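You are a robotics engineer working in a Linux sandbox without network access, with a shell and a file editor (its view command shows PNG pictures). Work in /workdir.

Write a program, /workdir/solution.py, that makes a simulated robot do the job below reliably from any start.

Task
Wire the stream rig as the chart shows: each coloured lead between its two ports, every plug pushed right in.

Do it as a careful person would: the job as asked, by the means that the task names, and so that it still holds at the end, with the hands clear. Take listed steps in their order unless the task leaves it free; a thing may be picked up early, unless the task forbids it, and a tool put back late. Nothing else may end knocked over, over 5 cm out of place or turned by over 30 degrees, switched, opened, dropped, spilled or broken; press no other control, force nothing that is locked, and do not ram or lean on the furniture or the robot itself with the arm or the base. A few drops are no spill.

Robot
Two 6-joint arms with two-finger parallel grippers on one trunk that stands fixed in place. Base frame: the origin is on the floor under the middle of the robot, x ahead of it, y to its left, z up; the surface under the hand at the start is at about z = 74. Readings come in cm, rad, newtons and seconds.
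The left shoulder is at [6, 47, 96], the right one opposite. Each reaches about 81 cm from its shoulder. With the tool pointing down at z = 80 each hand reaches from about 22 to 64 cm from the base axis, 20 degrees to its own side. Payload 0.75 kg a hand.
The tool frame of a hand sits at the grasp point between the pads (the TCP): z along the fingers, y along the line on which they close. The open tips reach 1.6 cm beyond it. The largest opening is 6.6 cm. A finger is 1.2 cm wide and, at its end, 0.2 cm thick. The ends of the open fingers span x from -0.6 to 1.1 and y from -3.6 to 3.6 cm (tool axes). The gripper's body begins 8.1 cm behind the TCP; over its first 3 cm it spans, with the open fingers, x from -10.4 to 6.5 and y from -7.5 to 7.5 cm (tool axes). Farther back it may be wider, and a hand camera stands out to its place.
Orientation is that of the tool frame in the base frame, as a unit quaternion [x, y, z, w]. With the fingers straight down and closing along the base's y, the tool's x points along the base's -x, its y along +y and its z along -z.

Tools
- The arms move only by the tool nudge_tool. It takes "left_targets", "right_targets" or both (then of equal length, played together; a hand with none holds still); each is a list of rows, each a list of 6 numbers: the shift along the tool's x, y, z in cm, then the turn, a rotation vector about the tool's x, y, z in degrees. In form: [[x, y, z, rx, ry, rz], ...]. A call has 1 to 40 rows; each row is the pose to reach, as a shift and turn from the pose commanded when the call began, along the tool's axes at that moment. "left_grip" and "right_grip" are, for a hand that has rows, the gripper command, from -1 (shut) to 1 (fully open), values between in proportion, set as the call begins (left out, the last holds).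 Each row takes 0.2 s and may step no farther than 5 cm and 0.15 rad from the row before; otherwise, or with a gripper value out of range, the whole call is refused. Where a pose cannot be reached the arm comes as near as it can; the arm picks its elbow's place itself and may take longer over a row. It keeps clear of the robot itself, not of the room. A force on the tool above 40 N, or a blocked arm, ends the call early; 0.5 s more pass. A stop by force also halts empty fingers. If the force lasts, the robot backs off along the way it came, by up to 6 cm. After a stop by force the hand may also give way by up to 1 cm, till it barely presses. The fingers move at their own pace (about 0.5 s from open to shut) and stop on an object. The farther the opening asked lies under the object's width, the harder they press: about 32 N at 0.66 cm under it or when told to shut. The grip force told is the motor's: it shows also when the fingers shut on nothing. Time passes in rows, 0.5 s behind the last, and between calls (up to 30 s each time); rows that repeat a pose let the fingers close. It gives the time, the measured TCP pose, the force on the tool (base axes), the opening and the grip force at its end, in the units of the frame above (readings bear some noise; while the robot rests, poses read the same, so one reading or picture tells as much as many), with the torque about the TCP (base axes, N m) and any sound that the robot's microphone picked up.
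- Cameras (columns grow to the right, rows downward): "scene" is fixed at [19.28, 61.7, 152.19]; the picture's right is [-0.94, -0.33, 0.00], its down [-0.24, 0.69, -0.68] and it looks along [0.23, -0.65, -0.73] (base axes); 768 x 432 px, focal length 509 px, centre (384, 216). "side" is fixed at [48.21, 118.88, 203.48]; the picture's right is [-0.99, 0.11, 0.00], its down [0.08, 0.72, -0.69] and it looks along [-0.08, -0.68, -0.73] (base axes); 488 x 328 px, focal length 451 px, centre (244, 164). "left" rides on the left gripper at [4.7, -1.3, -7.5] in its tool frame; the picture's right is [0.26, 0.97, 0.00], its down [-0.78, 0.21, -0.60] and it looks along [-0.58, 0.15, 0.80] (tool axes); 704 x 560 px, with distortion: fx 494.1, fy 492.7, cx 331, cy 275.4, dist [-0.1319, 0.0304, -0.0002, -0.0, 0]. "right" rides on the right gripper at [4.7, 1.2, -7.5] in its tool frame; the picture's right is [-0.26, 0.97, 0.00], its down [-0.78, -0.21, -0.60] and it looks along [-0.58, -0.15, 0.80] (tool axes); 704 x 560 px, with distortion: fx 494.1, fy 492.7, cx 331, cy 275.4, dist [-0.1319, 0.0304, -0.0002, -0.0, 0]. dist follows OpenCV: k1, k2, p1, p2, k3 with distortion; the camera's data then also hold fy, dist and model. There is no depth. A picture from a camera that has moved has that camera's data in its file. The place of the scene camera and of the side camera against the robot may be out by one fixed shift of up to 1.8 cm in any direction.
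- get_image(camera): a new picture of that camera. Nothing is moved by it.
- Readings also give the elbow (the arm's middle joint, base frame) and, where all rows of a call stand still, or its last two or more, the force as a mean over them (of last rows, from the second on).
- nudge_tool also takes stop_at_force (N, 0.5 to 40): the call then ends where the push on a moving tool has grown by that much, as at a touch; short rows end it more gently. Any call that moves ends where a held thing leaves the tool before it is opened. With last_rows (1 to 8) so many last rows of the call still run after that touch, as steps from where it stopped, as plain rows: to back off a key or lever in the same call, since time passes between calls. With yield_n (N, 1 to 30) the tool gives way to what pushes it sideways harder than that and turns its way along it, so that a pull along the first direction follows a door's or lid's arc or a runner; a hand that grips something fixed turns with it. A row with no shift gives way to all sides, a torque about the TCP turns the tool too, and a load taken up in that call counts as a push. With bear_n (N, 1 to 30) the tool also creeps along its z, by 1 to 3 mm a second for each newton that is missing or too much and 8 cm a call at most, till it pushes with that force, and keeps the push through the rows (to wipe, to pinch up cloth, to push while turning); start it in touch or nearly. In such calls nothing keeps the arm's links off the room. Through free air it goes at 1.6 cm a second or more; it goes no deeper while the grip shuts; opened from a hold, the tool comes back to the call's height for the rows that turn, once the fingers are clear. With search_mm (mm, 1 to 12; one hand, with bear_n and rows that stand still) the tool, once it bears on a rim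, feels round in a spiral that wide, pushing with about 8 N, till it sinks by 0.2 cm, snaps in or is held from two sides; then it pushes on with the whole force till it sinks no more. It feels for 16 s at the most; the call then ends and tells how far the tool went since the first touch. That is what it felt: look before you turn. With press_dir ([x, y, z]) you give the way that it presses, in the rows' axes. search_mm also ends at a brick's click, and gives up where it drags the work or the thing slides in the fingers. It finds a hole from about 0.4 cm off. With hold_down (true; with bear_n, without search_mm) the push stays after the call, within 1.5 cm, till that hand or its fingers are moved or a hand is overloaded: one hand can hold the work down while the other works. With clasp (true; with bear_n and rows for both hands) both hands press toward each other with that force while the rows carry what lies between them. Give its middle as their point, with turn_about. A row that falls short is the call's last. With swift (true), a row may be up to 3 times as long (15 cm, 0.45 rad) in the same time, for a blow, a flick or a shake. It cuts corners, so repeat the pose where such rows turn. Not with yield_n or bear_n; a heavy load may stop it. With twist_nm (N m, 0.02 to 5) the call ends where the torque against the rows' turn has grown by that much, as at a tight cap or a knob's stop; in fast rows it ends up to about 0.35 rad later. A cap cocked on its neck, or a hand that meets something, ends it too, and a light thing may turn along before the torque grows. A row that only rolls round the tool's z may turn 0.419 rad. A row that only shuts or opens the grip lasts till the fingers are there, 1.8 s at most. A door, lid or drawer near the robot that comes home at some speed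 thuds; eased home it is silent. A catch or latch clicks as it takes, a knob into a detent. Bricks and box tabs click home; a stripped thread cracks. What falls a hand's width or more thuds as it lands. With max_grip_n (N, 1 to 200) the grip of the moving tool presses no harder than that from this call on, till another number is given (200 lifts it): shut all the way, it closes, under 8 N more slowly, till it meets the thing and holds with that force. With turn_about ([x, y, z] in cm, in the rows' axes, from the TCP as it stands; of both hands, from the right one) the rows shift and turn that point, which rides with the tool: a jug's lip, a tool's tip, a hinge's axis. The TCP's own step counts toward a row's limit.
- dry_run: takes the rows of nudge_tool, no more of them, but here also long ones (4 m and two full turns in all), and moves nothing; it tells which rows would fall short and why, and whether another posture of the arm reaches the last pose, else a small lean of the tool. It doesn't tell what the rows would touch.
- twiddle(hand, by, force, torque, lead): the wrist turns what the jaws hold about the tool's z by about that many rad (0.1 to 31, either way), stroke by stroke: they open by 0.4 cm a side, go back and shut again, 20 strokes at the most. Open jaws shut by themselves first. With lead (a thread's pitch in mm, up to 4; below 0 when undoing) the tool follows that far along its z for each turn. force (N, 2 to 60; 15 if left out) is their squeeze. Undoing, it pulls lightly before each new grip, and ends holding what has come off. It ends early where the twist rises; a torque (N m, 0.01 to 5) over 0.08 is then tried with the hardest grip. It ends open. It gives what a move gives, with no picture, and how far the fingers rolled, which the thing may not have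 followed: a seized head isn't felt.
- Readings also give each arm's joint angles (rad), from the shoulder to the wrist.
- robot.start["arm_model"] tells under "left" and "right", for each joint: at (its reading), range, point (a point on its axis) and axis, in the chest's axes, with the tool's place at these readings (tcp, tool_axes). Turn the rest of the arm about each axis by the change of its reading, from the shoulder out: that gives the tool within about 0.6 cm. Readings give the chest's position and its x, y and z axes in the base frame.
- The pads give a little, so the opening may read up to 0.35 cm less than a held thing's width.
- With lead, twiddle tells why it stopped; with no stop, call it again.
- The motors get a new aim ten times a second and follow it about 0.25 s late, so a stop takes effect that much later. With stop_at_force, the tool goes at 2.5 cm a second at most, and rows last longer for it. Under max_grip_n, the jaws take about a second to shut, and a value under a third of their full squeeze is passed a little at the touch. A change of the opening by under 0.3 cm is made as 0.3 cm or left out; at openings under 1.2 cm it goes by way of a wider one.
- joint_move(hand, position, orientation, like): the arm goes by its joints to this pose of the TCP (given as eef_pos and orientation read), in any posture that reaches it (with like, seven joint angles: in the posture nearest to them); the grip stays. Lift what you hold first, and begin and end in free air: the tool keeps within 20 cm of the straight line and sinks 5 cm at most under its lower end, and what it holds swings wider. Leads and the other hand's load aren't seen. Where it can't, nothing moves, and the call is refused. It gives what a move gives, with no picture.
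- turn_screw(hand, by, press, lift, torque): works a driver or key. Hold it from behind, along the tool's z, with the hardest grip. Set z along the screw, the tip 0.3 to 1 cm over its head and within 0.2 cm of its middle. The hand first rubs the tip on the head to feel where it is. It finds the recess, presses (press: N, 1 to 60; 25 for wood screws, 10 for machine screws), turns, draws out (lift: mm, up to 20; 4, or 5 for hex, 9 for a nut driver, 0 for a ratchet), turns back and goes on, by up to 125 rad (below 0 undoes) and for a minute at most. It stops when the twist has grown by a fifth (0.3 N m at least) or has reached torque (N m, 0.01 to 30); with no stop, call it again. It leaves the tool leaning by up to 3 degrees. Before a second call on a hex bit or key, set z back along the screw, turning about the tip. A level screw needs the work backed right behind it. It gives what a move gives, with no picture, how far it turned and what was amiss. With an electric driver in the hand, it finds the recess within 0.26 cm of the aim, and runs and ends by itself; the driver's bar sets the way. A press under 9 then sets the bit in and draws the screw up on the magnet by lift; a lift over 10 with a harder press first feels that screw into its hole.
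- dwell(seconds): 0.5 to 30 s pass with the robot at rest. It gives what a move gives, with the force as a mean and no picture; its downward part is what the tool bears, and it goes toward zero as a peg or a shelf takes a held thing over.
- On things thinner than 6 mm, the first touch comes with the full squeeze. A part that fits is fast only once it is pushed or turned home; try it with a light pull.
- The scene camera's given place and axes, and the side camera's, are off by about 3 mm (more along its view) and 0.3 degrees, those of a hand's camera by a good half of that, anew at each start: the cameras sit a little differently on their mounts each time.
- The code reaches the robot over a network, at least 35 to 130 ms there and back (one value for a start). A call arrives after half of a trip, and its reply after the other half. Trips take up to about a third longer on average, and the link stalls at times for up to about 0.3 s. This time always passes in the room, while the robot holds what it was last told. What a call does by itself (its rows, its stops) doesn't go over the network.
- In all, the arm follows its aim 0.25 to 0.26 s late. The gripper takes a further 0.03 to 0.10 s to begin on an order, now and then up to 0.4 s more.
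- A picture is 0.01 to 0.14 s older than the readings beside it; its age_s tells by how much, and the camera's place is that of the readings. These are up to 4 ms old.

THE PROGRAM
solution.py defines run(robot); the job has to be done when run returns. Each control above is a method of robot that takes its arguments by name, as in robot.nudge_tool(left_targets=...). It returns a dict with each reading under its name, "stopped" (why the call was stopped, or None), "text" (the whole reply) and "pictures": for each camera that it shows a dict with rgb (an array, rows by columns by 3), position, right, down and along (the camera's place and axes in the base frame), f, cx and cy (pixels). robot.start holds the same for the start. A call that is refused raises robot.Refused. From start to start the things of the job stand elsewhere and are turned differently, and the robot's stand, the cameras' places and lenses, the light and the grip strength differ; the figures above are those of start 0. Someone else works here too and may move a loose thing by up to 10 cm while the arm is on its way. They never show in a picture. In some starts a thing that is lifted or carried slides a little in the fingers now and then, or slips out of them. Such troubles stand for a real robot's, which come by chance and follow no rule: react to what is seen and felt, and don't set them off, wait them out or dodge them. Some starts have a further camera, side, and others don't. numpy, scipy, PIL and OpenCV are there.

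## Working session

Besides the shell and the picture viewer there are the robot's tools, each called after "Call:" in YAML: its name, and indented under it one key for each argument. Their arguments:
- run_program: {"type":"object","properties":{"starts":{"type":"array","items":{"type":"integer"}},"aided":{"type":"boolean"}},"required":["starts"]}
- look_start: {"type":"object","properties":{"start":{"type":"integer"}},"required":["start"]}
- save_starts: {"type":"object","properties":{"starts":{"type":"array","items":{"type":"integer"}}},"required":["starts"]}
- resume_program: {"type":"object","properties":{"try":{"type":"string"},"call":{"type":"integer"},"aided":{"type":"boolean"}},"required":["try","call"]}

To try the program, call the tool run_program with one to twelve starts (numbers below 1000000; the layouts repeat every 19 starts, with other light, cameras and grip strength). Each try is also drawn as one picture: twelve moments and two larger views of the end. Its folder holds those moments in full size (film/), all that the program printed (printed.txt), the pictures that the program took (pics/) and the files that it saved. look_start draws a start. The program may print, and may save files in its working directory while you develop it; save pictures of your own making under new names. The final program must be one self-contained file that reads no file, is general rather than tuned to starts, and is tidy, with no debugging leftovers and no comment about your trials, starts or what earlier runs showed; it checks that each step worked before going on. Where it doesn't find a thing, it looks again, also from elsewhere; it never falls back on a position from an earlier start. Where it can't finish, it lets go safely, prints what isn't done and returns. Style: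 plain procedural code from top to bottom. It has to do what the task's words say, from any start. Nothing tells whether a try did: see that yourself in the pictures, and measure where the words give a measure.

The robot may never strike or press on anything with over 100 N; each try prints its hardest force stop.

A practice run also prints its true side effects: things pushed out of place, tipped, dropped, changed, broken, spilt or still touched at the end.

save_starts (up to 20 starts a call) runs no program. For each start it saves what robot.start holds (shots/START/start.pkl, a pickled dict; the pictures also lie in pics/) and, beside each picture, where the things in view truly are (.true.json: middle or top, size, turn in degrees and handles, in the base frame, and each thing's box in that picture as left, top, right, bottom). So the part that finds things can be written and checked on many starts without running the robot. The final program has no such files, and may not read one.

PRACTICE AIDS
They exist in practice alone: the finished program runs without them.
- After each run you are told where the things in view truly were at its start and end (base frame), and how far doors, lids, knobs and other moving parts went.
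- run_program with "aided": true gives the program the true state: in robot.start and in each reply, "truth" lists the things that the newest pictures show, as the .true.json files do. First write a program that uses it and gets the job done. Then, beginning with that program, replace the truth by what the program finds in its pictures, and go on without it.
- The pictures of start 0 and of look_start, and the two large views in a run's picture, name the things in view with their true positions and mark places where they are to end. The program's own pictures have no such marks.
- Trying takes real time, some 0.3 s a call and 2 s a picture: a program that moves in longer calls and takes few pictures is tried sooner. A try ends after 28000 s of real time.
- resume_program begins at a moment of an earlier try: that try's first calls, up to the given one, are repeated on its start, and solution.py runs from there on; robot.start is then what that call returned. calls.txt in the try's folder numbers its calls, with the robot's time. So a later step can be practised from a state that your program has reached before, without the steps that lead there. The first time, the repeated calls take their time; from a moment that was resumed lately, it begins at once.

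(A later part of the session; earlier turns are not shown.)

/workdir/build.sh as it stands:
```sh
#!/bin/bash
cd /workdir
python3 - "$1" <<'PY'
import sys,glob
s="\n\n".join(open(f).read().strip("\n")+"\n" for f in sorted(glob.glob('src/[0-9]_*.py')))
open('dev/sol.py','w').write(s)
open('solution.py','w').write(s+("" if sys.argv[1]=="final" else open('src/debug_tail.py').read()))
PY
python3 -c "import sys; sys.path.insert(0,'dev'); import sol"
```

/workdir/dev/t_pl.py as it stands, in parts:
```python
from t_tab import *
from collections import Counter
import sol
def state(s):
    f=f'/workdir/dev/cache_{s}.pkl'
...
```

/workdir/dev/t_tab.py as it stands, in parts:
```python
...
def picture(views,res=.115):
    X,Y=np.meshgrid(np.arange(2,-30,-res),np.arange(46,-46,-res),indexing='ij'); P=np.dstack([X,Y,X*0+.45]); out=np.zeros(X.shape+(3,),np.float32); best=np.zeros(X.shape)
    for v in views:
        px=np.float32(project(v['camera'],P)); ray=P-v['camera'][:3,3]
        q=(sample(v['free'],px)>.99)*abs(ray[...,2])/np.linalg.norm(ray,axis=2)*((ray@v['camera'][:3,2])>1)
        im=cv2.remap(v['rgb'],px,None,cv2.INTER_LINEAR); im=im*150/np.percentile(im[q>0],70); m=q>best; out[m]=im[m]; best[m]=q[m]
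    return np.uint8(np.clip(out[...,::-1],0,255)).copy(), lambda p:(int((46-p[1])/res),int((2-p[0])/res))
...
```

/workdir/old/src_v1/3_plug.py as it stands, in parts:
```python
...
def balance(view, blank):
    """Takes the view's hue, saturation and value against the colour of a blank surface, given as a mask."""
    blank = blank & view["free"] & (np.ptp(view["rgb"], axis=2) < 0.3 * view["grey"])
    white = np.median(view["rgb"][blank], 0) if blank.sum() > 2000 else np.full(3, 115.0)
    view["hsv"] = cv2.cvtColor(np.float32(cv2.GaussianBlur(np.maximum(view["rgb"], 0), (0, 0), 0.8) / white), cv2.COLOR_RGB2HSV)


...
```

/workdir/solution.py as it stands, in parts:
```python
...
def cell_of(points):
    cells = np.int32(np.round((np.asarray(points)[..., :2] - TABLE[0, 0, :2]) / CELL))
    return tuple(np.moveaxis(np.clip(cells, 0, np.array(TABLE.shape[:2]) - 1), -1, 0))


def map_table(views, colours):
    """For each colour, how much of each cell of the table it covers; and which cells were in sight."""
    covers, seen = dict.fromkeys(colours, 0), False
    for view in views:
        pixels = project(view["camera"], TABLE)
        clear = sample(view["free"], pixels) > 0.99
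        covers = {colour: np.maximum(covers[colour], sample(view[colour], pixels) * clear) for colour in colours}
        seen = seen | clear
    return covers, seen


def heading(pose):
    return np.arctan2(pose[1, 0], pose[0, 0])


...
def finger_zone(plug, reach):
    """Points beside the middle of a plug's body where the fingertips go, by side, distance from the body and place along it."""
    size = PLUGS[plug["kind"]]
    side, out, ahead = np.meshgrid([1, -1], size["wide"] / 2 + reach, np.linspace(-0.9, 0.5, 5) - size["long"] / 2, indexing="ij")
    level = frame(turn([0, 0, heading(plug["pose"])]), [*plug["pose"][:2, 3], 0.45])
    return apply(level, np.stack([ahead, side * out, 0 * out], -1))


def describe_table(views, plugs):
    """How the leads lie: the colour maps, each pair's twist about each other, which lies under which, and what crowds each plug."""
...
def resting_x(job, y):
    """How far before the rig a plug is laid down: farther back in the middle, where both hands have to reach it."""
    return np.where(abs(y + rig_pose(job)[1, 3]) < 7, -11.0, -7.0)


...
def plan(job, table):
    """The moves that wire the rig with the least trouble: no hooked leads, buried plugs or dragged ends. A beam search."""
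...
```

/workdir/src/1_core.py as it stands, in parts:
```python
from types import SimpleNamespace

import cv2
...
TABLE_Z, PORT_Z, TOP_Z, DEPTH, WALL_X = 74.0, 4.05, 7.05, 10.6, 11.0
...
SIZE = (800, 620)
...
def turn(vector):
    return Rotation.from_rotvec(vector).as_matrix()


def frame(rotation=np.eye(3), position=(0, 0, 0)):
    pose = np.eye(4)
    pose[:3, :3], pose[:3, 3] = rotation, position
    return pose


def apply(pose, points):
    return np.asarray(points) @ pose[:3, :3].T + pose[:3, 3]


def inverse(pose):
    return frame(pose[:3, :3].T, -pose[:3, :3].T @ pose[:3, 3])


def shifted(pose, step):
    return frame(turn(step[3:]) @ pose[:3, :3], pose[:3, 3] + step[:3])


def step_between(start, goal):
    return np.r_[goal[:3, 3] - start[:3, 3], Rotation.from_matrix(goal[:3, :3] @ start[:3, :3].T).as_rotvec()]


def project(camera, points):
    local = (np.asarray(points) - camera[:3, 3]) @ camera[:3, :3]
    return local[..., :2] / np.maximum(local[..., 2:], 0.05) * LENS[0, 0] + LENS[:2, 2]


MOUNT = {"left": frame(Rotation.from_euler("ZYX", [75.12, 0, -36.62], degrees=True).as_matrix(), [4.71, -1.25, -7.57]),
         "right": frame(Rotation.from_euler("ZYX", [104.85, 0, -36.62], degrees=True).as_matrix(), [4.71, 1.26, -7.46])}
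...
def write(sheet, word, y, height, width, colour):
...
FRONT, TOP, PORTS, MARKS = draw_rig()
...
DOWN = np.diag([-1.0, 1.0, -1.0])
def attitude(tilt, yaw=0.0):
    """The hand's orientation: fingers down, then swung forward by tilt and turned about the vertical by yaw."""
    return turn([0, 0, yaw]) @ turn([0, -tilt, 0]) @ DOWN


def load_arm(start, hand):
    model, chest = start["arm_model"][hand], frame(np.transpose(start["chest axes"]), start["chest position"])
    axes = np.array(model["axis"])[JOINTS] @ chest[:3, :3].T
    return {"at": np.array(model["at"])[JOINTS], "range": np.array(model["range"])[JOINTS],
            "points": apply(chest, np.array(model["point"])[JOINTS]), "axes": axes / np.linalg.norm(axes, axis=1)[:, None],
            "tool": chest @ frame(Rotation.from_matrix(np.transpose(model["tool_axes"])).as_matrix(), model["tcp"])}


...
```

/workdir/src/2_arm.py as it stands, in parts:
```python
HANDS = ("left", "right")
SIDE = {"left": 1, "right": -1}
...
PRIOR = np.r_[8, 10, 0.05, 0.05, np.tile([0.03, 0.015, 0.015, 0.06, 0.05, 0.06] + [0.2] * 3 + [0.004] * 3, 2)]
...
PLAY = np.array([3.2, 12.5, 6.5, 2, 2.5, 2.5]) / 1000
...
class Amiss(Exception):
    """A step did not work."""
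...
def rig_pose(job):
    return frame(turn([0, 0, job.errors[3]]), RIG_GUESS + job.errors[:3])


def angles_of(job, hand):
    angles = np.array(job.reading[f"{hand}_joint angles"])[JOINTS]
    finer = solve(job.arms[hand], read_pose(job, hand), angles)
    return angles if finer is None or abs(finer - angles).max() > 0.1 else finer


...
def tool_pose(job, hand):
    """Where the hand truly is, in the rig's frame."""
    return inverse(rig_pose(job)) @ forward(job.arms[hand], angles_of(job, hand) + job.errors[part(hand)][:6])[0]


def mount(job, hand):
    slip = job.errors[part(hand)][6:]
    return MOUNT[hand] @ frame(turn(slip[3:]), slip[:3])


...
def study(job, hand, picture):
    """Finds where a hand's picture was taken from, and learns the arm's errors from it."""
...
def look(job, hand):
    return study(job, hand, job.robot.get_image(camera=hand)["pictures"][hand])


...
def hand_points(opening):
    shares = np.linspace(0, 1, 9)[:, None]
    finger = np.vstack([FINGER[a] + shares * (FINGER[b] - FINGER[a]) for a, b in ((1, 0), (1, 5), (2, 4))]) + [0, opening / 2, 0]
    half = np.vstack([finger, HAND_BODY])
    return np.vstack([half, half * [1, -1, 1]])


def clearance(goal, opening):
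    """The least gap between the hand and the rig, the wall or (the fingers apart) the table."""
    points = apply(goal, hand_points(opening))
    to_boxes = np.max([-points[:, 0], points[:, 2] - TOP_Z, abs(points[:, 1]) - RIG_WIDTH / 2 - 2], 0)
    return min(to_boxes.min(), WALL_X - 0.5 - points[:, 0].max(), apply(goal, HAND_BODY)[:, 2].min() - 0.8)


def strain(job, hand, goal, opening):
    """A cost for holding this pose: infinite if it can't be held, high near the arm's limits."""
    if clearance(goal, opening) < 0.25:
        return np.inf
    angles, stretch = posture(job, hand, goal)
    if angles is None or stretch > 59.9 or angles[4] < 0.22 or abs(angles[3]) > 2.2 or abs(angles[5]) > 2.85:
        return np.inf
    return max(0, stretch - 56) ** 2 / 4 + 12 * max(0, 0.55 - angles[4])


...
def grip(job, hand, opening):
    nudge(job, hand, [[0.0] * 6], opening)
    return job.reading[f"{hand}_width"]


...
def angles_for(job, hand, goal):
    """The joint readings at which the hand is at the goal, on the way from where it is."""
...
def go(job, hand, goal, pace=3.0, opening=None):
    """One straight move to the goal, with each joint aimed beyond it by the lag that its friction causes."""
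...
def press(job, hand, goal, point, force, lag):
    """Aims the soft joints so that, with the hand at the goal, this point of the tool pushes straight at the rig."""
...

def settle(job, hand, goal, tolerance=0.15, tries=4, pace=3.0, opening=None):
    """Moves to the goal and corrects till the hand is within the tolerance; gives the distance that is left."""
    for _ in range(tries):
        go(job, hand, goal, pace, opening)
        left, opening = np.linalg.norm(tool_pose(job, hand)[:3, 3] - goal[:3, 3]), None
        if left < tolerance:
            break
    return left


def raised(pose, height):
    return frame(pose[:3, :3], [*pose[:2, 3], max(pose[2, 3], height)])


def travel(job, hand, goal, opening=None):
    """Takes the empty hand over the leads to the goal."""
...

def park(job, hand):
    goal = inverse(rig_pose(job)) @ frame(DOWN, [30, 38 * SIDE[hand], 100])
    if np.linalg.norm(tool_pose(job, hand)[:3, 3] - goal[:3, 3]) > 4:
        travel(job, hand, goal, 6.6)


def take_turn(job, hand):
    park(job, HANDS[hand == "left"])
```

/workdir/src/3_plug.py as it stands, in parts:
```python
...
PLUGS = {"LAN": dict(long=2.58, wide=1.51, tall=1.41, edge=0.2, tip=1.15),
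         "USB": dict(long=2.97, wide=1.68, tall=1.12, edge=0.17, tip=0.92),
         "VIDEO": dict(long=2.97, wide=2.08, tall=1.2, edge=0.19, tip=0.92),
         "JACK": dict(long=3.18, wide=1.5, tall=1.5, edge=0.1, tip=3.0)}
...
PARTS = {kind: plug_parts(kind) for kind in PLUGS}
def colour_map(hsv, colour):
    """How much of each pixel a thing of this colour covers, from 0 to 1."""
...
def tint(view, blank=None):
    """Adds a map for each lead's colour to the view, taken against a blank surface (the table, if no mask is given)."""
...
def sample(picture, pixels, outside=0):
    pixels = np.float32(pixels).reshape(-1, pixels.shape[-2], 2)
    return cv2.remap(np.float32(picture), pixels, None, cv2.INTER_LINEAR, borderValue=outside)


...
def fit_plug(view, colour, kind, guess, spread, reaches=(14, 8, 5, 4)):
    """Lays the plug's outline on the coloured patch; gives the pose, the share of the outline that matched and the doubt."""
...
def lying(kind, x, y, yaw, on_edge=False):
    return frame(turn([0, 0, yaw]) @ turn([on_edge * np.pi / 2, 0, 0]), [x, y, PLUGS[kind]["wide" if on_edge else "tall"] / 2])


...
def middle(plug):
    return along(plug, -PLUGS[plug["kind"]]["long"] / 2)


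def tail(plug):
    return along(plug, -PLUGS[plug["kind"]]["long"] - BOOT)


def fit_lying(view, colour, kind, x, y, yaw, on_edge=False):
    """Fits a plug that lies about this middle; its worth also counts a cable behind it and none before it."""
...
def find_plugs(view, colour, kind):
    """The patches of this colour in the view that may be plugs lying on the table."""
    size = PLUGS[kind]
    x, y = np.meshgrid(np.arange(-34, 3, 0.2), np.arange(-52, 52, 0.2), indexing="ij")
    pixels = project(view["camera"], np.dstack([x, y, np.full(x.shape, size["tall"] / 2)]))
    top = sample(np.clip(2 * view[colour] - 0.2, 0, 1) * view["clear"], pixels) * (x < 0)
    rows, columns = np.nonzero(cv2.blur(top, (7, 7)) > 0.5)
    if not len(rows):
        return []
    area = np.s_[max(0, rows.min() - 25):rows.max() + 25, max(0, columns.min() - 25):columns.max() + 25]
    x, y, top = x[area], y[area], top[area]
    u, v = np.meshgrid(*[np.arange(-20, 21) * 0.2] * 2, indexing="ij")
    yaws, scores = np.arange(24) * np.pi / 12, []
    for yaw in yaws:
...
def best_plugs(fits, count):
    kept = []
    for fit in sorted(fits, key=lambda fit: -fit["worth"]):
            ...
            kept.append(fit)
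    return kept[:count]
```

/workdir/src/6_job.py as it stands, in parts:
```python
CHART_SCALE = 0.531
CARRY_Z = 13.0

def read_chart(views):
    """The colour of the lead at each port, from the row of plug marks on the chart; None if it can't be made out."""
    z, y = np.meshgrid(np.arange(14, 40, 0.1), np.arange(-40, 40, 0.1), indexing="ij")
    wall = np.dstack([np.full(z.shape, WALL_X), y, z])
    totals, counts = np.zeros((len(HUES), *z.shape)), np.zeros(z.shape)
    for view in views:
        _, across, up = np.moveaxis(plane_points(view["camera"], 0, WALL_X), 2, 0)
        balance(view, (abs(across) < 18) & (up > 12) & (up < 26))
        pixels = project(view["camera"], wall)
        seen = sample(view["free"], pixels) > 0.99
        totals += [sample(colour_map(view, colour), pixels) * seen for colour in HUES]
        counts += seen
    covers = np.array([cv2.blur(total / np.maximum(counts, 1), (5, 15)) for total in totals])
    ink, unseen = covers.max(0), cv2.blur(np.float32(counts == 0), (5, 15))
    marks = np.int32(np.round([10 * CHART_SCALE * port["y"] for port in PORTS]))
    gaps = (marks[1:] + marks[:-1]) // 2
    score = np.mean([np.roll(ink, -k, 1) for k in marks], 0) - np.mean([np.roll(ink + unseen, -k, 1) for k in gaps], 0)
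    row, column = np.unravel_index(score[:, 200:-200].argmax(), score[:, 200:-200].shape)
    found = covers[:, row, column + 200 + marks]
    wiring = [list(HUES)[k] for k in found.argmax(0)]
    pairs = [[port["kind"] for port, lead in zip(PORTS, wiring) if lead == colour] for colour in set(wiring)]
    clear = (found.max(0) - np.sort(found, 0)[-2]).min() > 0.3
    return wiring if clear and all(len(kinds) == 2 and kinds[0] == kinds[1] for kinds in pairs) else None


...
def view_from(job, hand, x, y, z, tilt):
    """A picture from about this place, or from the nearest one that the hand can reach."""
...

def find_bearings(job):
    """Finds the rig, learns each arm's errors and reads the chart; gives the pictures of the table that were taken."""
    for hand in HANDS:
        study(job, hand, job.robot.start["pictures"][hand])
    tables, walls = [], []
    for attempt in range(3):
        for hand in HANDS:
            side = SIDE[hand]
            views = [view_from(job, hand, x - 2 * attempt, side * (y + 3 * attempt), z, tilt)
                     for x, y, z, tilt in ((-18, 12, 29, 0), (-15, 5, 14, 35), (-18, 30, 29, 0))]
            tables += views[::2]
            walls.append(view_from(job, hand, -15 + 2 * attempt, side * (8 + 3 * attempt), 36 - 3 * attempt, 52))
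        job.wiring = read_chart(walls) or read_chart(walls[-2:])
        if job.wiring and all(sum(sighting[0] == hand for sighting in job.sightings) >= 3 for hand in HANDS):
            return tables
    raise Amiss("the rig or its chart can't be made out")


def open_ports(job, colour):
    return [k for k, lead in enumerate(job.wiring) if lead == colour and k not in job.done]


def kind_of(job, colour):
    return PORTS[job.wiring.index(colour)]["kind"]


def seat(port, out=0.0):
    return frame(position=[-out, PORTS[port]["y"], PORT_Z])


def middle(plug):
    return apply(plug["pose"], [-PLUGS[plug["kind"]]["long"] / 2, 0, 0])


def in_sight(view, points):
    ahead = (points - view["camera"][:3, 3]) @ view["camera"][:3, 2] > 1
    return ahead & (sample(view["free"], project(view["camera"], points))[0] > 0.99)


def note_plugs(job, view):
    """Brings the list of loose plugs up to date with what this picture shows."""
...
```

```bash
cd /workdir; python3 - <<'EOF'
p='src/1_core.py'; s=open(p).read()
s=s.replace("from types import SimpleNamespace\n","from collections import Counter\nfrom types import SimpleNamespace\n")
open(p,'w').write(s)
p='src/2_arm.py'; s=open(p).read()
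s=s[:s.index('def park')]+'''def park(job, hand):
    """Takes the hand up out of the other's way, to where its camera looks straight down on its half of the table."""
    side = SIDE[hand]
    goal = frame(np.diag([-side, side, -1.0]), [-11.3, 19.5 * side, 46]) @ inverse(MOUNT[hand])
    if np.linalg.norm(tool_pose(job, hand)[:3, 3] - goal[:3, 3]) > 4:
        travel(job, hand, goal, 6.6)


def take_turn(job, hand):
    park(job, HANDS[hand == "left"])
'''
s=s.replace('''def settle(''','''def creep(job, hand, goal, lag, senses, gain):
    """A short step in which each joint keeps its sense; gives the lag anew, as the joints that moved have shown it."""
    before = angles_of(job, hand)
    press(job, hand, goal, np.zeros(3), 0, lag)
    return lag + gain * ((angles_of(job, hand) - before) * senses > 0.0008) * (job.lag[hand] - lag)


def settle(''')
open(p,'w').write(s)
p='src/3_plug.py'; s=open(p).read()
s=s.replace("np.arange(-34, 3, 0.2), np.arange(-52, 52, 0.2), indexing","np.arange(-32, 3, 0.2), np.arange(-50, 50, 0.2), indexing")
s=s.replace("* view[\"clear\"], pixels) * (x < 0)","* view[\"clear\"], pixels) * (x < 0) * (x > -29) * (abs(y) < 46)")
open(p,'w').write(s)

old=open('src/6_job.py').read()
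head=old[:old.index('def open_ports')]
head=head.replace("CARRY_Z = 13.0","CARRY_Z = 11.0\nHOME = 0.15")
head=head.replace('''        balance(view, (abs(across) < 18) & (up > 12) & (up < 26))
''','''        view = tint(view, (abs(across) < 18) & (up > 12) & (up < 26))
''').replace("sample(colour_map(view, colour), pixels)","sample(view[colour], pixels)")
head=head[:head.index('def find_bearings')]
body='''def find_bearings(job):
    """Finds the rig, learns each arm's errors and reads the chart."""
    for hand in HANDS:
        study(job, hand, job.robot.start["pictures"][hand])
    walls = []
    for attempt in range(3):
        for hand in HANDS:
            side = SIDE[hand]
            for x, y, z, tilt in ((-18, 12, 29, 0), (-15, 5, 14, 35), (-18, 30, 29, 0)):
                view_from(job, hand, x - 2 * attempt, side * (y + 3 * attempt), z, tilt)
            walls.append(view_from(job, hand, -15 + 2 * attempt, side * (8 + 3 * attempt), 36 - 3 * attempt, 52))
        job.wiring = read_chart(walls) or read_chart(walls[-2:])
        if job.wiring and all(sum(sighting[0] == hand for sighting in job.sightings) >= 3 for hand in HANDS):
            return
    raise Amiss("the rig or its chart can't be made out")


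def ports_of(job, colour):
    return [port for port, lead in enumerate(job.wiring) if lead == colour]


def seated(job, port):
    return {"colour": job.wiring[port], "kind": PORTS[port]["kind"], "pose": seat(port, job.gaps.get(port, 0)), "port": port}


def hold(kind, tilt, lift=0.2):
    """The hand's pose in the plug's frame: the pads on the body's sides, their lowest corner a little above its underside."""
    sine, cosine, size = np.sin(tilt), np.cos(tilt), PLUGS[kind]
    z = lift - size["tall"] / 2 + 1.6 * cosine + max(0.76 * sine, -0.26 * sine)
    depth = (z - 0.25 * sine - 0.1) / cosine
    return frame(attitude(tilt), [0.25 * cosine - depth * sine - size["long"] / 2 - 0.2, 0, z])


def upright(plug):
    """The plug's pose without its roll, and no lower than the table."""
    yaw, pitch, _ = Rotation.from_matrix(plug["pose"][:3, :3]).as_euler("ZYX")
    position = plug["pose"][:3, 3] + [0, 0, max(0, PLUGS[plug["kind"]]["tall"] / 2 - middle(plug)[2])]
    return frame(Rotation.from_euler("ZY", [yaw, pitch]).as_matrix(), position)


def lookout(grasp):
    return raised(grasp @ frame(position=[1.0, 0, -7.0]), 8.0)


def brushing(job, grasp, opening):
    """How deep the hand would reach into the plugs that are in their ports."""
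    points = apply(grasp, hand_points(opening))
    depths = [np.min([points[:, 0] + 4.2, 1.2 - abs(points[:, 1] - PORTS[port]["y"]), 1.0 - abs(points[:, 2] - PORT_Z)], 0).max() for port in job.gaps]
    return max([0] + depths)


def choose_grip(job, plug, target, hands=HANDS):
    """The cheapest hand and tilt with which the plug can be both taken and brought to the target pose."""
    kind, best = plug["kind"], (np.inf, None, None)
    wide = PLUGS[kind]["wide"]
    for hand in hands:
        for tilt in np.radians([15, 10, 20, 25, 30, 35, 40, 45, 0, -10]):
            grasp, end = upright(plug) @ hold(kind, tilt), target @ hold(kind, tilt)
            cost = 3 * abs(tilt - np.radians(17)) + 6 * brushing(job, grasp, wide + 1.2) * (grasp[2, 3] < PORT_Z)
            for pose, opening in ((end, wide), (grasp, wide + 1.4), (lookout(grasp), 6.6), (raised(grasp, CARRY_Z), wide),
                                  (raised(frame(position=[-3, 0, 0]) @ end, CARRY_Z), wide)):
                cost += strain(job, hand, pose, opening) if cost < best[0] else 0
            if cost < best[0]:
                best = (cost, hand, tilt)
    return best


def gap_at(job, view, port, outs):
    """How far the plug stands out of its port in this picture; None if no plug is seen there."""
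    near = np.linalg.norm(view["camera"][:3, 3] - seat(port)[:3, 3]) < 30
    spread = np.diag([0.6, 0.06, 0.04, 0.02, 0.02, 0.02]) ** 2
    fits = [fit_plug(view, job.wiring[port], PORTS[port]["kind"], seat(port, out), spread, (14, 8, 5, 4) if near else (5, 4)) for out in outs]
    fit = max(fits, key=lambda fit: fit["match"])
    return -fit["pose"][0, 3] if fit["match"] > 0.55 and fit["seen"] > 0.4 else None


def inspect(job, port):
    """Looks closely at a port and notes how far its plug stands out, or that none is in it; likewise for the ports beside it."""
    plug = seated(job, port)
    _, hand, tilt = choose_grip(job, plug, plug["pose"])
    if hand is None:
        raise Amiss(f"{PORTS[port]['name']} is out of reach")
    take_turn(job, hand)
    for aside in (0, 3):
        travel(job, hand, frame(position=[0, aside * SIDE[hand], aside]) @ lookout(seat(port) @ hold(plug["kind"], tilt)), 6.6)
        view = tint(look(job, hand))
        for other in [port] + [other for other in job.gaps if 0 < abs(PORTS[other]["y"] - PORTS[port]["y"]) < 5]:
            gap = gap_at(job, view, other, np.arange(0, PLUGS[PORTS[other]["kind"]]["tip"], 0.5))
            if gap is not None and (other == port or gap < HOME):
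                job.gaps[other] = gap
                job.checked.add(other)
        if port in job.checked:
            return
    job.gaps.pop(port, None)


def without_seated(job, view):
    hidden = np.zeros(SIZE[::-1], np.uint8)
    for port in job.gaps:
        corners = apply(seated(job, port)["pose"], np.vstack(PARTS[PORTS[port]["kind"]][:2]) * [1, 1.2, 1.2])
        if ((corners - view["camera"][:3, 3]) @ view["camera"][:3, 2]).min() > 1:
            cv2.fillPoly(hidden, [cv2.convexHull(np.int32(project(view["camera"], corners)))], 1)
    return view | {"clear": view["clear"] & (hidden == 0)}


def note_plugs(job, views):
    """Brings the loose plugs up to date; those not seen stay where they were, with little worth. Gives the colours that lack one."""
    views, lacking = [without_seated(job, view) for view in views], []
    for colour in sorted(set(job.wiring)):
        ports = [port for port in ports_of(job, colour) if port not in job.gaps]
        fits = [fit for view in views for fit in find_plugs(view, colour, PORTS[ports[0]]["kind"])] if ports else []
        for fit in fits:
            fit["worth"] -= 0.25 * sum(blank == colour and np.linalg.norm(middle(fit) - spot) < 2 for blank, spot in job.blanks)
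        known = [plug | {"worth": min(plug["worth"], 0.62)} for plug in job.loose.get(colour, [])]
        job.loose[colour] = best_plugs(fits + known, len(ports))
        lacking += [colour] * (len(job.loose[colour]) < len(ports))
    return lacking


def search(job, colour):
    """Looks over the table from nearer by, and from other places each time, till this lead's plugs are found."""
    job.searches += 1
    near = np.mean([middle(plug)[1] for plug in job.loose[colour]] or [PORTS[port]["y"] for port in ports_of(job, colour)])
    x, aside, z, tilt = ((-22, 4, 24, 0), (-15, 0, 22, 10), (-20, -5, 16, 25))[job.searches % 3]
    for y in sorted(np.array([32, 11, -11, -32]) + aside, key=lambda y: abs(y - near)):
        view = view_from(job, "left" if y + rig_pose(job)[1, 3] > 0 else "right", x, y, z, tilt)
        if colour not in note_plugs(job, [tint(view)]):
            return


def survey(job):
    """Looks down on the table with both hands: are the seated plugs still in, and how do the leads lie? Leaves out leads not found."""
    for hand in HANDS:
        park(job, hand)
    views = [tint(look(job, hand)) for hand in HANDS]
    for port in set(job.gaps) - job.checked:
        gap = gap_at(job, views[PORTS[port]["y"] < 0], port, [job.gaps[port]])
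        if gap is None or gap > 0.45:
            inspect(job, port)
    for colour in note_plugs(job, views)[:1]:
        search(job, colour)
    plugs = []
    for colour, loose in job.loose.items():
        loose = sorted(loose, key=lambda plug: middle(plug)[1])
        if len(loose) == sum(port not in job.gaps for port in ports_of(job, colour)):
            plugs += [seated(job, port) if port in job.gaps else loose.pop() | {"port": port} for port in ports_of(job, colour)]
    for plug in plugs:
        eye = views[int(middle(plug)[1] < 0)]["camera"][:3, 3]
        plug["root"] = (eye + (tail(plug) - eye) * (eye[2] - 0.45) / (eye[2] - tail(plug)[2]))[:2]
    return describe_table(views, plugs)


def resting_place(job, table, plug, y):
    """A place on the table about this y for the plug: in reach, straight, and as free of other leads as can be."""
    kind, home = plug["kind"], seat(plug["port"])
    others = np.max([cover for colour, cover in table.covers.items() if colour != plug["colour"]], 0)
    crowd = cv2.blur(np.float32(others), (17, 17))
    places = [(3 * crowd[cell_of([x - 1.2, y + aside])] + 0.1 * abs(aside) + 0.06 * abs(x - resting_x(job, y)) + 0.8 * abs(yaw), x, y + aside, yaw)
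              for x in (-5, -7, -9, -11, -13, -15) for aside in (0, -1, 1, -2, 2) for yaw in heading(plug["pose"]) * np.array([0, 0.5])]
    best = (np.inf, None)
    for cost, x, y, yaw in sorted(places)[:40]:
        there = plug | {"pose": lying(kind, x, y, yaw)}
        if cost < best[0]:
            cost += 0.3 * choose_grip(job, plug, there["pose"])[0] + 0.1 * min(choose_grip(job, there, home)[0], 20)
            best = min(best, (cost, there["pose"]), key=lambda place: place[0])
    return best[1]


def find_again(job, hand, plug, tilt):
    """Goes over the plug; gives it as it is seen from there, and the picture."""
    take_turn(job, hand)
    colour, spot = plug["colour"], middle(plug)
    travel(job, hand, lookout(upright(plug) @ hold(plug["kind"], tilt)), 6.6)
    view = without_seated(job, tint(look(job, hand)))
    fits = find_plugs(view, colour, plug["kind"]) + [fit_lying(view, colour, plug["kind"], *spot[:2], heading(plug["pose"]))]
    found = best_plugs([fit for fit in fits if np.linalg.norm(middle(fit) - spot) < 2.5], 1)
    job.loose[colour] = [other for other in job.loose[colour] if np.linalg.norm(middle(other) - spot) > 1] + found
    if not found:
        job.blanks.append((colour, spot))
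        raise Amiss(f"the {colour} plug is not where it was seen")
    return plug | found[0], view


def finger_room(view, plug):
    """How far the left and the right finger may stand off the plug's sides without landing on something else."""
    reaches = np.arange(0.3, 1.7, 0.1)
    zone = finger_zone(plug, reaches)
    taken = sample(view["leads"], project(view["camera"], zone)).reshape(zone.shape[:3]).max(2) > 0.5
    return np.clip(np.where(taken.any(1), reaches[taken.argmax(1)], 2) / 2 - 0.1, 0.3, 0.7)


def take_hold(job, hand, plug, tilt, room):
    """Grips the plug by the sides of its body."""
    colour, wide = plug["colour"], PLUGS[plug["kind"]]["wide"]
    grasp = upright(plug) @ frame(position=[0, (room[0] - room[1]) / 2, 0]) @ hold(plug["kind"], tilt)
    settle(job, hand, raised(grasp, grasp[2, 3] + 2.0), 0.2, opening=wide + sum(room))
    left = settle(job, hand, grasp, 0.2, 2, 1.2)
    width = grip(job, hand, 0)
    if left > 0.6 or not -0.3 < width - wide < 0.1:
        let_go(job, hand, wide)
        raise Amiss(f"the {colour} plug was not gripped properly")
    held = inverse(tool_pose(job, hand)) @ upright(plug)
    job.held = plug | {"hand": hand, "pose": frame(attitude(np.arctan2(held[2, 0], -held[0, 0])).T, held[:3, 3] * [1, 0, 1])}


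def let_go(job, hand, wide):
    grip(job, hand, wide + 1.1)
    job.held = None
    go(job, hand, shifted(tool_pose(job, hand), np.r_[-0.5, 0, 3, 0, 0, 0]), 1.5)


def carrying(job, pose):
    """The hand's pose at which the held plug has this pose."""
    return pose @ inverse(job.held["pose"])


def see_held(job):
    """A picture of the plug in the fingers. Gives its true pose and the correction from true poses to the arm's reckoning."""
    hand, colour, kind, held = (job.held[key] for key in ("hand", "colour", "kind", "pose"))
    if job.reading[f"{hand}_width"] < PLUGS[kind]["wide"] - 0.5:
        raise Amiss(f"the {colour} plug slipped out")
    view = tint(look(job, hand))
    tool = view["camera"] @ inverse(mount(job, hand))
    axes = np.kron(np.eye(2), (tool @ held)[:3, :3])
    spread = axes @ np.diag([0.5, 0.2, 0.3, 0.015, 0.06, 0.012]) ** 2 @ axes.T
    fits = [fit_plug(view, colour, kind, tool @ held, spread, (20, 10, 5, 4))]
    if fits[0]["match"] < 0.8:
        fits += [fit_plug(view, colour, kind, tool @ held @ frame(turn([0, pitch, 0]), [x, 0, -1.5 * pitch]), spread, (20, 10, 5, 4))
                 for x in (-0.7, 0, 0.7) for pitch in (-0.25, 0, 0.25)]
    best = max(fits, key=lambda fit: fit["match"])
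    if best["match"] < 0.55:
        raise Amiss(f"the {colour} plug can't be made out in the fingers")
    job.held["pose"] = inverse(tool) @ best["pose"]
    return best["pose"], tool_pose(job, hand) @ inverse(tool)


def tip_of(job, trim):
    """Where the held plug's tip is, from its port's mouth."""
    pose = inverse(trim) @ tool_pose(job, job.held["hand"]) @ job.held["pose"]
    return apply(pose, [PLUGS[job.held["kind"]]["tip"], 0, 0]) - seat(job.held["port"])[:3, 3]


def before_port(job, distance):
    """The hand's pose with the plug's tip this far from its port, on a slant along which no joint has to turn back."""
    slant = 0.12 * max(0, distance - 0.6)
    pose = seat(job.held["port"], PLUGS[job.held["kind"]]["tip"] + distance)
    return carrying(job, shifted(pose, np.r_[0, -SIDE[job.held["hand"]] * slant, slant, 0, 0, 0]))


def line_up(job, aim):
    """Creeps up to the port and sets the tip into its mouth; gives the correction of poses and the joints' lag."""
    hand = job.held["hand"]
    go(job, hand, before_port(job, 3.2), 1.5)
    senses = np.sign(angles_for(job, hand, before_port(job, 0)) - angles_for(job, hand, before_port(job, 2)))
    lag = creep(job, hand, before_port(job, 1.9), senses * PLAY, senses, 1.0)
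    lag = creep(job, hand, before_port(job, 1.3), lag, senses, 0.6)
    trim = frame(position=aim) @ see_held(job)[1]
    if not np.isfinite(strain(job, hand, carrying(job, seat(job.held["port"])), PLUGS[job.held["kind"]]["wide"] - 0.3, 0.05)):
        raise Amiss(f"the {job.held['colour']} plug sits badly in the fingers")
    for distance, gain in ((0.8, 0.5), (0.35, 0.5), (-0.3, 0)):
        lag = creep(job, hand, trim @ before_port(job, distance), lag, senses, gain)
    return trim, lag


def shove(job, trim, lag):
    """Pushes the held plug straight in, harder as long as it stands still; True if it was heard to snap home."""
    hand, tip = job.held["hand"], PLUGS[job.held["kind"]]["tip"]
    force, depth = 3, tip_of(job, trim)[0]
    for _ in range(14):
        if "snap" in job.reading["text"] or force > (12 if depth < 0.3 else 29):
            break
        goal = trim @ before_port(job, -min(tip, max(depth, 0) + 0.6))
        press(job, hand, goal, job.held["pose"][:3, 3], force, lag)
        before, depth = depth, tip_of(job, trim)[0]
        force = force + 5 if depth - before < 0.2 else max(3, force - 2)
    return "snap" in job.reading["text"]


def plug_in(job, entered):
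    """Pushes the held plug home, lining it up anew as often as it sticks, and lets go of it."""
    hand, port, size = job.held["hand"], job.held["port"], PLUGS[job.held["kind"]]
    aim = np.zeros(3)
    for attempt in range(8):
        trim, lag = (see_held(job)[1], job.lag[hand]) if entered else line_up(job, aim)
        snapped = shove(job, trim, lag)
        pose = seat(port) if snapped else see_held(job)[0]
        go(job, hand, tool_pose(job, hand), 0.7)
        if pose[0, 3] > -HOME:
            job.gaps[port] = 0
            return let_go(job, hand, size["wide"])
        miss = apply(pose, [size["tip"], 0, 0]) - seat(port)[:3, 3]
        entered = miss[0] > 0.45 and not entered
        if not entered:
            aim = np.clip(aim - 0.5 * miss * [0, 1, 1], -0.25, 0.25)
            go(job, hand, shifted(tool_pose(job, hand), np.r_[-miss[0] - 1.2, 0, 0, 0, 0, 0]), 1.0)
    raise Amiss(f"the {job.held['colour']} plug did not go into {PORTS[port]['name']}")


def put_down(job, place=None):
    """Lays the held plug on the table, at the given place or else under the hand and clear of the rig."""
    plug, hand = job.held, job.held["hand"]
    if job.reading[f"{hand}_width"] > 0.5:
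        now = tool_pose(job, hand) @ plug["pose"]
        place = lying(plug["kind"], min(now[0, 3], -8), now[1, 3], heading(now)) if place is None else place
        goal = carrying(job, place)
        go(job, hand, raised(goal, tool_pose(job, hand)[2, 3]))
        settle(job, hand, raised(goal, goal[2, 3] + 0.15), 0.3, 2, 1.5)
        job.loose[plug["colour"]].append(plug | {"pose": place, "worth": 0.62})
    let_go(job, hand, PLUGS[plug["kind"]]["wide"])


def move_plug(job, table, plug, y):
    """Takes a loose plug to its port or, if y is given, to a place on the table."""
    colour, port = plug["colour"], plug["port"]
    job.misses[port] += y is None
    job.shifts[colour] += y is not None
    target = seat(port) if y is None else resting_place(job, table, plug, y)
    cost, hand, tilt = (np.inf, None, None) if target is None else choose_grip(job, plug, target)
    if np.isfinite(cost):
        plug, view = find_again(job, hand, plug, tilt)
        cost, hand, tilt = choose_grip(job, plug, target, [hand])
    if not np.isfinite(cost):
        raise Amiss(f"the {colour} plug is out of reach")
    job.checked.clear()
    take_hold(job, hand, plug, tilt, finger_room(view, plug))
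    job.loose[colour] = [other for other in job.loose[colour] if np.linalg.norm(middle(other) - middle(plug)) > 1]
    go(job, hand, raised(tool_pose(job, hand), CARRY_Z), 2.0)
    if y is not None:
        job.misses[port] = 0
        return put_down(job, target)
    go(job, hand, raised(before_port(job, 4), CARRY_Z))
    plug_in(job, False)
    inspect(job, port)


def push_again(job, port):
    """Takes hold of a plug that stands out of its port and pushes it home."""
    inspect(job, port)
    if job.gaps.get(port, 0) > HOME:
        plug = seated(job, port)
        _, hand, tilt = choose_grip(job, plug, seat(port))
        if hand is None:
            raise Amiss(f"{PORTS[port]['name']} is out of reach")
        take_turn(job, hand)
        travel(job, hand, lookout(plug["pose"] @ hold(plug["kind"], tilt)))
        take_hold(job, hand, plug, tilt, (0.55, 0.55))
        del job.gaps[port]
        job.checked.clear()
        plug_in(job, True)
        inspect(job, port)


def next_step(job):
    """Does whatever comes next; True once every plug has been seen to be home."""
    ajar = [port for port, gap in job.gaps.items() if gap > HOME]
    unchecked = sorted(set(job.gaps) - job.checked)
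    if ajar:
        push_again(job, ajar[0])
    elif len(job.gaps) < len(PORTS):
        table = survey(job)
        for plug, y in plan(job, table)[:1]:
            move_plug(job, table, plug, y)
    elif unchecked:
        inspect(job, unchecked[unchecked[1:2] == [unchecked[0] + 1]])
    else:
        return True


def recover(job):
    """Lays down what is held, or else just lets go of it."""
    if job.held:
        hand = job.held["hand"]
        try:
            put_down(job)
        except Amiss:
            grip(job, hand, 3.2)
            job.held = None


def run(robot):
    job = SimpleNamespace(robot=robot, reading=robot.start, arms={hand: load_arm(robot.start, hand) for hand in HANDS},
                          lag={hand: np.zeros(6) for hand in HANDS}, errors=np.zeros(28), doubt=np.diag(PRIOR ** 2), sightings=[],
                          wiring=None, gaps={}, checked=set(), loose={}, blanks=[], held=None, misses=Counter(), shifts=Counter(), searches=0)
    find_bearings(job)
    for _ in range(STEPS):
        try:
            if next_step(job):
                break
        except Amiss as trouble:
            recover(job)
    for hand in HANDS:
        park(job, hand)
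    print("not done:", [port["name"] for k, port in enumerate(PORTS) if job.gaps.get(k, 1) > HOME])
'''
open('src/6_job.py','w').write(head.replace("HOME = 0.15","HOME = 0.15\nSTEPS = 45")+body)
p='src/2_arm.py'; s=open(p).read()
s=s.replace("def strain(job, hand, goal, opening):","def strain(job, hand, goal, opening, margin=0.25):").replace("if clearance(goal, opening) < 0.25:","if clearance(goal, opening) < margin:")
open(p,'w').write(s)
EOF
cat > src/debug_tail.py <<'EOF'

# ---------------- development wrapper ----------------
import resource, pickle, time, sys, traceback
np.set_printoptions(precision=2, suppress=True, linewidth=200)
_LOG, _TR, _JOB, _V, _TABLES = [], open("trace.txt", "w"), [], [], []
def _t(*a): print(*a, file=_TR, flush=True)
def _ypr(p): return np.degrees(Rotation.from_matrix(p[:3, :3]).as_euler("ZYX"))
def _wrap(name, after=None, before=None):
    f = globals()[name]
    def g(*a, **k):
        if before: before(*a, **k)
        r = f(*a, **k)
        if after: after(r, *a, **k)
        return r
    globals()[name] = g
def _caller():
    n = [f.name for f in traceback.extract_stack() if f.name not in ("g", "_caller", "<lambda>", "drive", "next_step", "<listcomp>") and not f.name.startswith("_a")]
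    return "/".join(n[n.index("_run") + 2:][-3:]) if "_run" in n else ""
def _a_study(v, job, hand, pic):
    if not _JOB: _JOB.append(job)
    ok, jpg = cv2.imencode(".jpg", pic["rgb"], [cv2.IMWRITE_JPEG_QUALITY, 98, cv2.IMWRITE_JPEG_SAMPLING_FACTOR, cv2.IMWRITE_JPEG_SAMPLING_FACTOR_444])
    _LOG.append(dict(tag=_caller(), hand=hand, pic={k: x for k, x in pic.items() if k != "rgb"}, png=jpg, camera=v["camera"], tool=v["camera"] @ inverse(mount(job, hand)),
                     width=job.reading[hand + "_width"], gaps=dict(job.gaps), held=job.held and dict(job.held), fits=[], errors=job.errors.copy(), clock=job.reading["clock"]))
    v["id"] = len(_LOG) - 1
    d = step_between(v["guess"], v["camera"]) if "guess" in v else np.zeros(6)
    _t(f"   pic {v['id']} {hand[0]} {_LOG[-1]['tag']} marks {v['marks']} {v['sure']}", d[:3])
def _a_nudge(stop, job, hand, rows, opening=None, **k):
    r = job.reading; T = tool_pose(job, hand); e = Rotation.from_matrix(T[:3, :3] @ DOWN.T).as_euler("ZXY", degrees=True)
    extra = " ".join(l for l in r["text"].split("\n") if not l.startswith(("left", "right", "chest", "clock", "stop")))
    if job.held and job.held["hand"] == hand:
        P = T @ job.held["pose"]; extra += f" | tip {apply(P, [PLUGS[job.held['kind']]['tip'], 0, 0]) - seat(job.held['port'])[:3, 3]} {_ypr(P).round(1)}"
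    _t(f"      {r['clock']:.1f} {hand[0]} {_caller()}", T[:3, 3], (e * [1, 1, -1]).round(0), "F", np.round(r[hand + "_contact_force"]), "w", r[hand + "_width"], (stop or "")[:80], extra)
def _nm(p): return ("K" if p["colour"] == "black" else p["colour"][0].upper()) + ("lr"[p["port"] != _JOB[0].wiring.index(p["colour"])] if "port" in p else "")
def _pl(p): return f"{_nm(p)}({middle(p)[0]:.1f},{middle(p)[1]:.1f},{heading(p['pose']) * 57.3:.0f}{'E' * int(abs(p['pose'][2, 2]) < .5)};{p.get('worth', 0):.2f})"
def _a_note(r, job, views):
    for v in views: _LOG[v["id"]]["fits"] += [(p["kind"], p["pose"], 1) for ps in job.loose.values() for p in ps]
    _t("   loose", " ".join(_pl(p) for ps in job.loose.values() for p in ps), "lacking", r)
_FITS = []
def _a_fit(fit, v, *a, **k): _FITS.append((v["id"], fit)); del _FITS[:-12]
def _best(n):
    k, fit = max([f for f in _FITS[-n:] if f[0] == _FITS[-1][0]], key=lambda f: f[1]["match"]); _LOG[k]["fits"].append((fit["kind"], fit["pose"], fit["match"]))
    return f"at {fit['pose'][:3, 3]} ypr {_ypr(fit['pose']).round(1)} match {fit['match']:.2f} seen {fit['seen']:.2f}"
def _a_gap(r, job, v, port, outs):
    s = _best(len(outs))
    if len(outs) > 1 or r is None or r > 0.3: _t("   gap", "near" if len(outs) > 1 else "far", job.wiring[port], port, r and round(r, 2), s)
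def _a_plan(r, job, T):
    cs = [_nm(p)[0] for p in T.plugs[::2]]
    _TABLES.append(dict(plugs=T.plugs, lines=T.lines, twists=T.twists, under=T.under, crowded=T.crowded, pics=[k for k, e in enumerate(_LOG) if e["tag"].startswith("survey/look")][-2:], gaps=dict(job.gaps), clock=job.reading["clock"]))
    _t(f"   plan #{len(_TABLES) - 1} {getattr(job, 'plan_cost', 0):.1f}", " ".join(_nm(p) + ("" if y is None else ">%d" % y) for p, y in r), "| tw", *[f"{cs[a]}{cs[b]}{T.twists[a, b]}" for a, b in zip(*np.nonzero(np.triu(T.twists)))],
       "| un", *[f"{cs[a]}<{cs[b]}" for a, b in zip(*np.nonzero(T.under))])
def _a_again(r, job, hand, plug, tilt):
    _LOG[r[1]["id"]]["fits"].append((r[0]["kind"], r[0]["pose"], 1)); _t("   again", _pl(r[0]), "z", r[0]["pose"][2, 3].round(2), _ypr(r[0]["pose"]).round(0))
_wrap("study", _a_study); _wrap("nudge", _a_nudge); _wrap("note_plugs", _a_note); _wrap("fit_plug", _a_fit); _wrap("gap_at", _a_gap); _wrap("plan", _a_plan); _wrap("find_again", _a_again)
_wrap("see_held", lambda r, job: _t("   held", _best(12), "shift", (inverse(_V[0]) @ job.held["pose"])[:3, 3], _ypr(inverse(_V[0]) @ job.held["pose"]).round(1)), lambda job: _V.__setitem__(slice(None), [job.held["pose"]]))
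_wrap("move_plug", before=lambda job, table, plug, y: _t(f"== {job.reading['clock']:.0f}s move", _pl(plug), "port", plug["port"], "to", y))
_wrap("push_again", before=lambda job, port: _t(f"== {job.reading['clock']:.0f}s push_again", port, job.gaps[port]))
_wrap("take_hold", before=lambda job, hand, plug, tilt, room: _t("   take", hand, round(np.degrees(tilt)), np.array(room)))
_wrap("shove", lambda r, job, trim, lag: _t("   shove", job.held["port"], job.held["kind"], r))
_init = Amiss.__init__
def _amiss(self, *a): _t("!! AMISS", *a); _init(self, *a)
Amiss.__init__ = _amiss
_main = run
def _run(robot):
    t = time.time()
    try: _main(robot)
    finally:
        pickle.dump(_LOG, open("log.pkl", "wb")); pickle.dump(_TABLES, open("tables.pkl", "wb"))
        print(f"real {time.time() - t:.0f}s cpu {time.process_time():.0f}s pics {len(_LOG)} rss {resource.getrusage(resource.RUSAGE_SELF).ru_maxrss // 1024}")
        if _JOB: _t("rig", rig_pose(_JOB[0])[:3, 3], _JOB[0].errors[3], "gaps", {k: round(g, 2) for k, g in sorted(_JOB[0].gaps.items())})
run = _run
EOF
./build.sh dbg; python3 -m pyflakes solution.py 2>/dev/null | head; df -h /workdir | tail -1; du -sh runs; nproc
```

```text
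/dev/vda        252G  3.0G   79G   4% /
1.4G	runs
2
```

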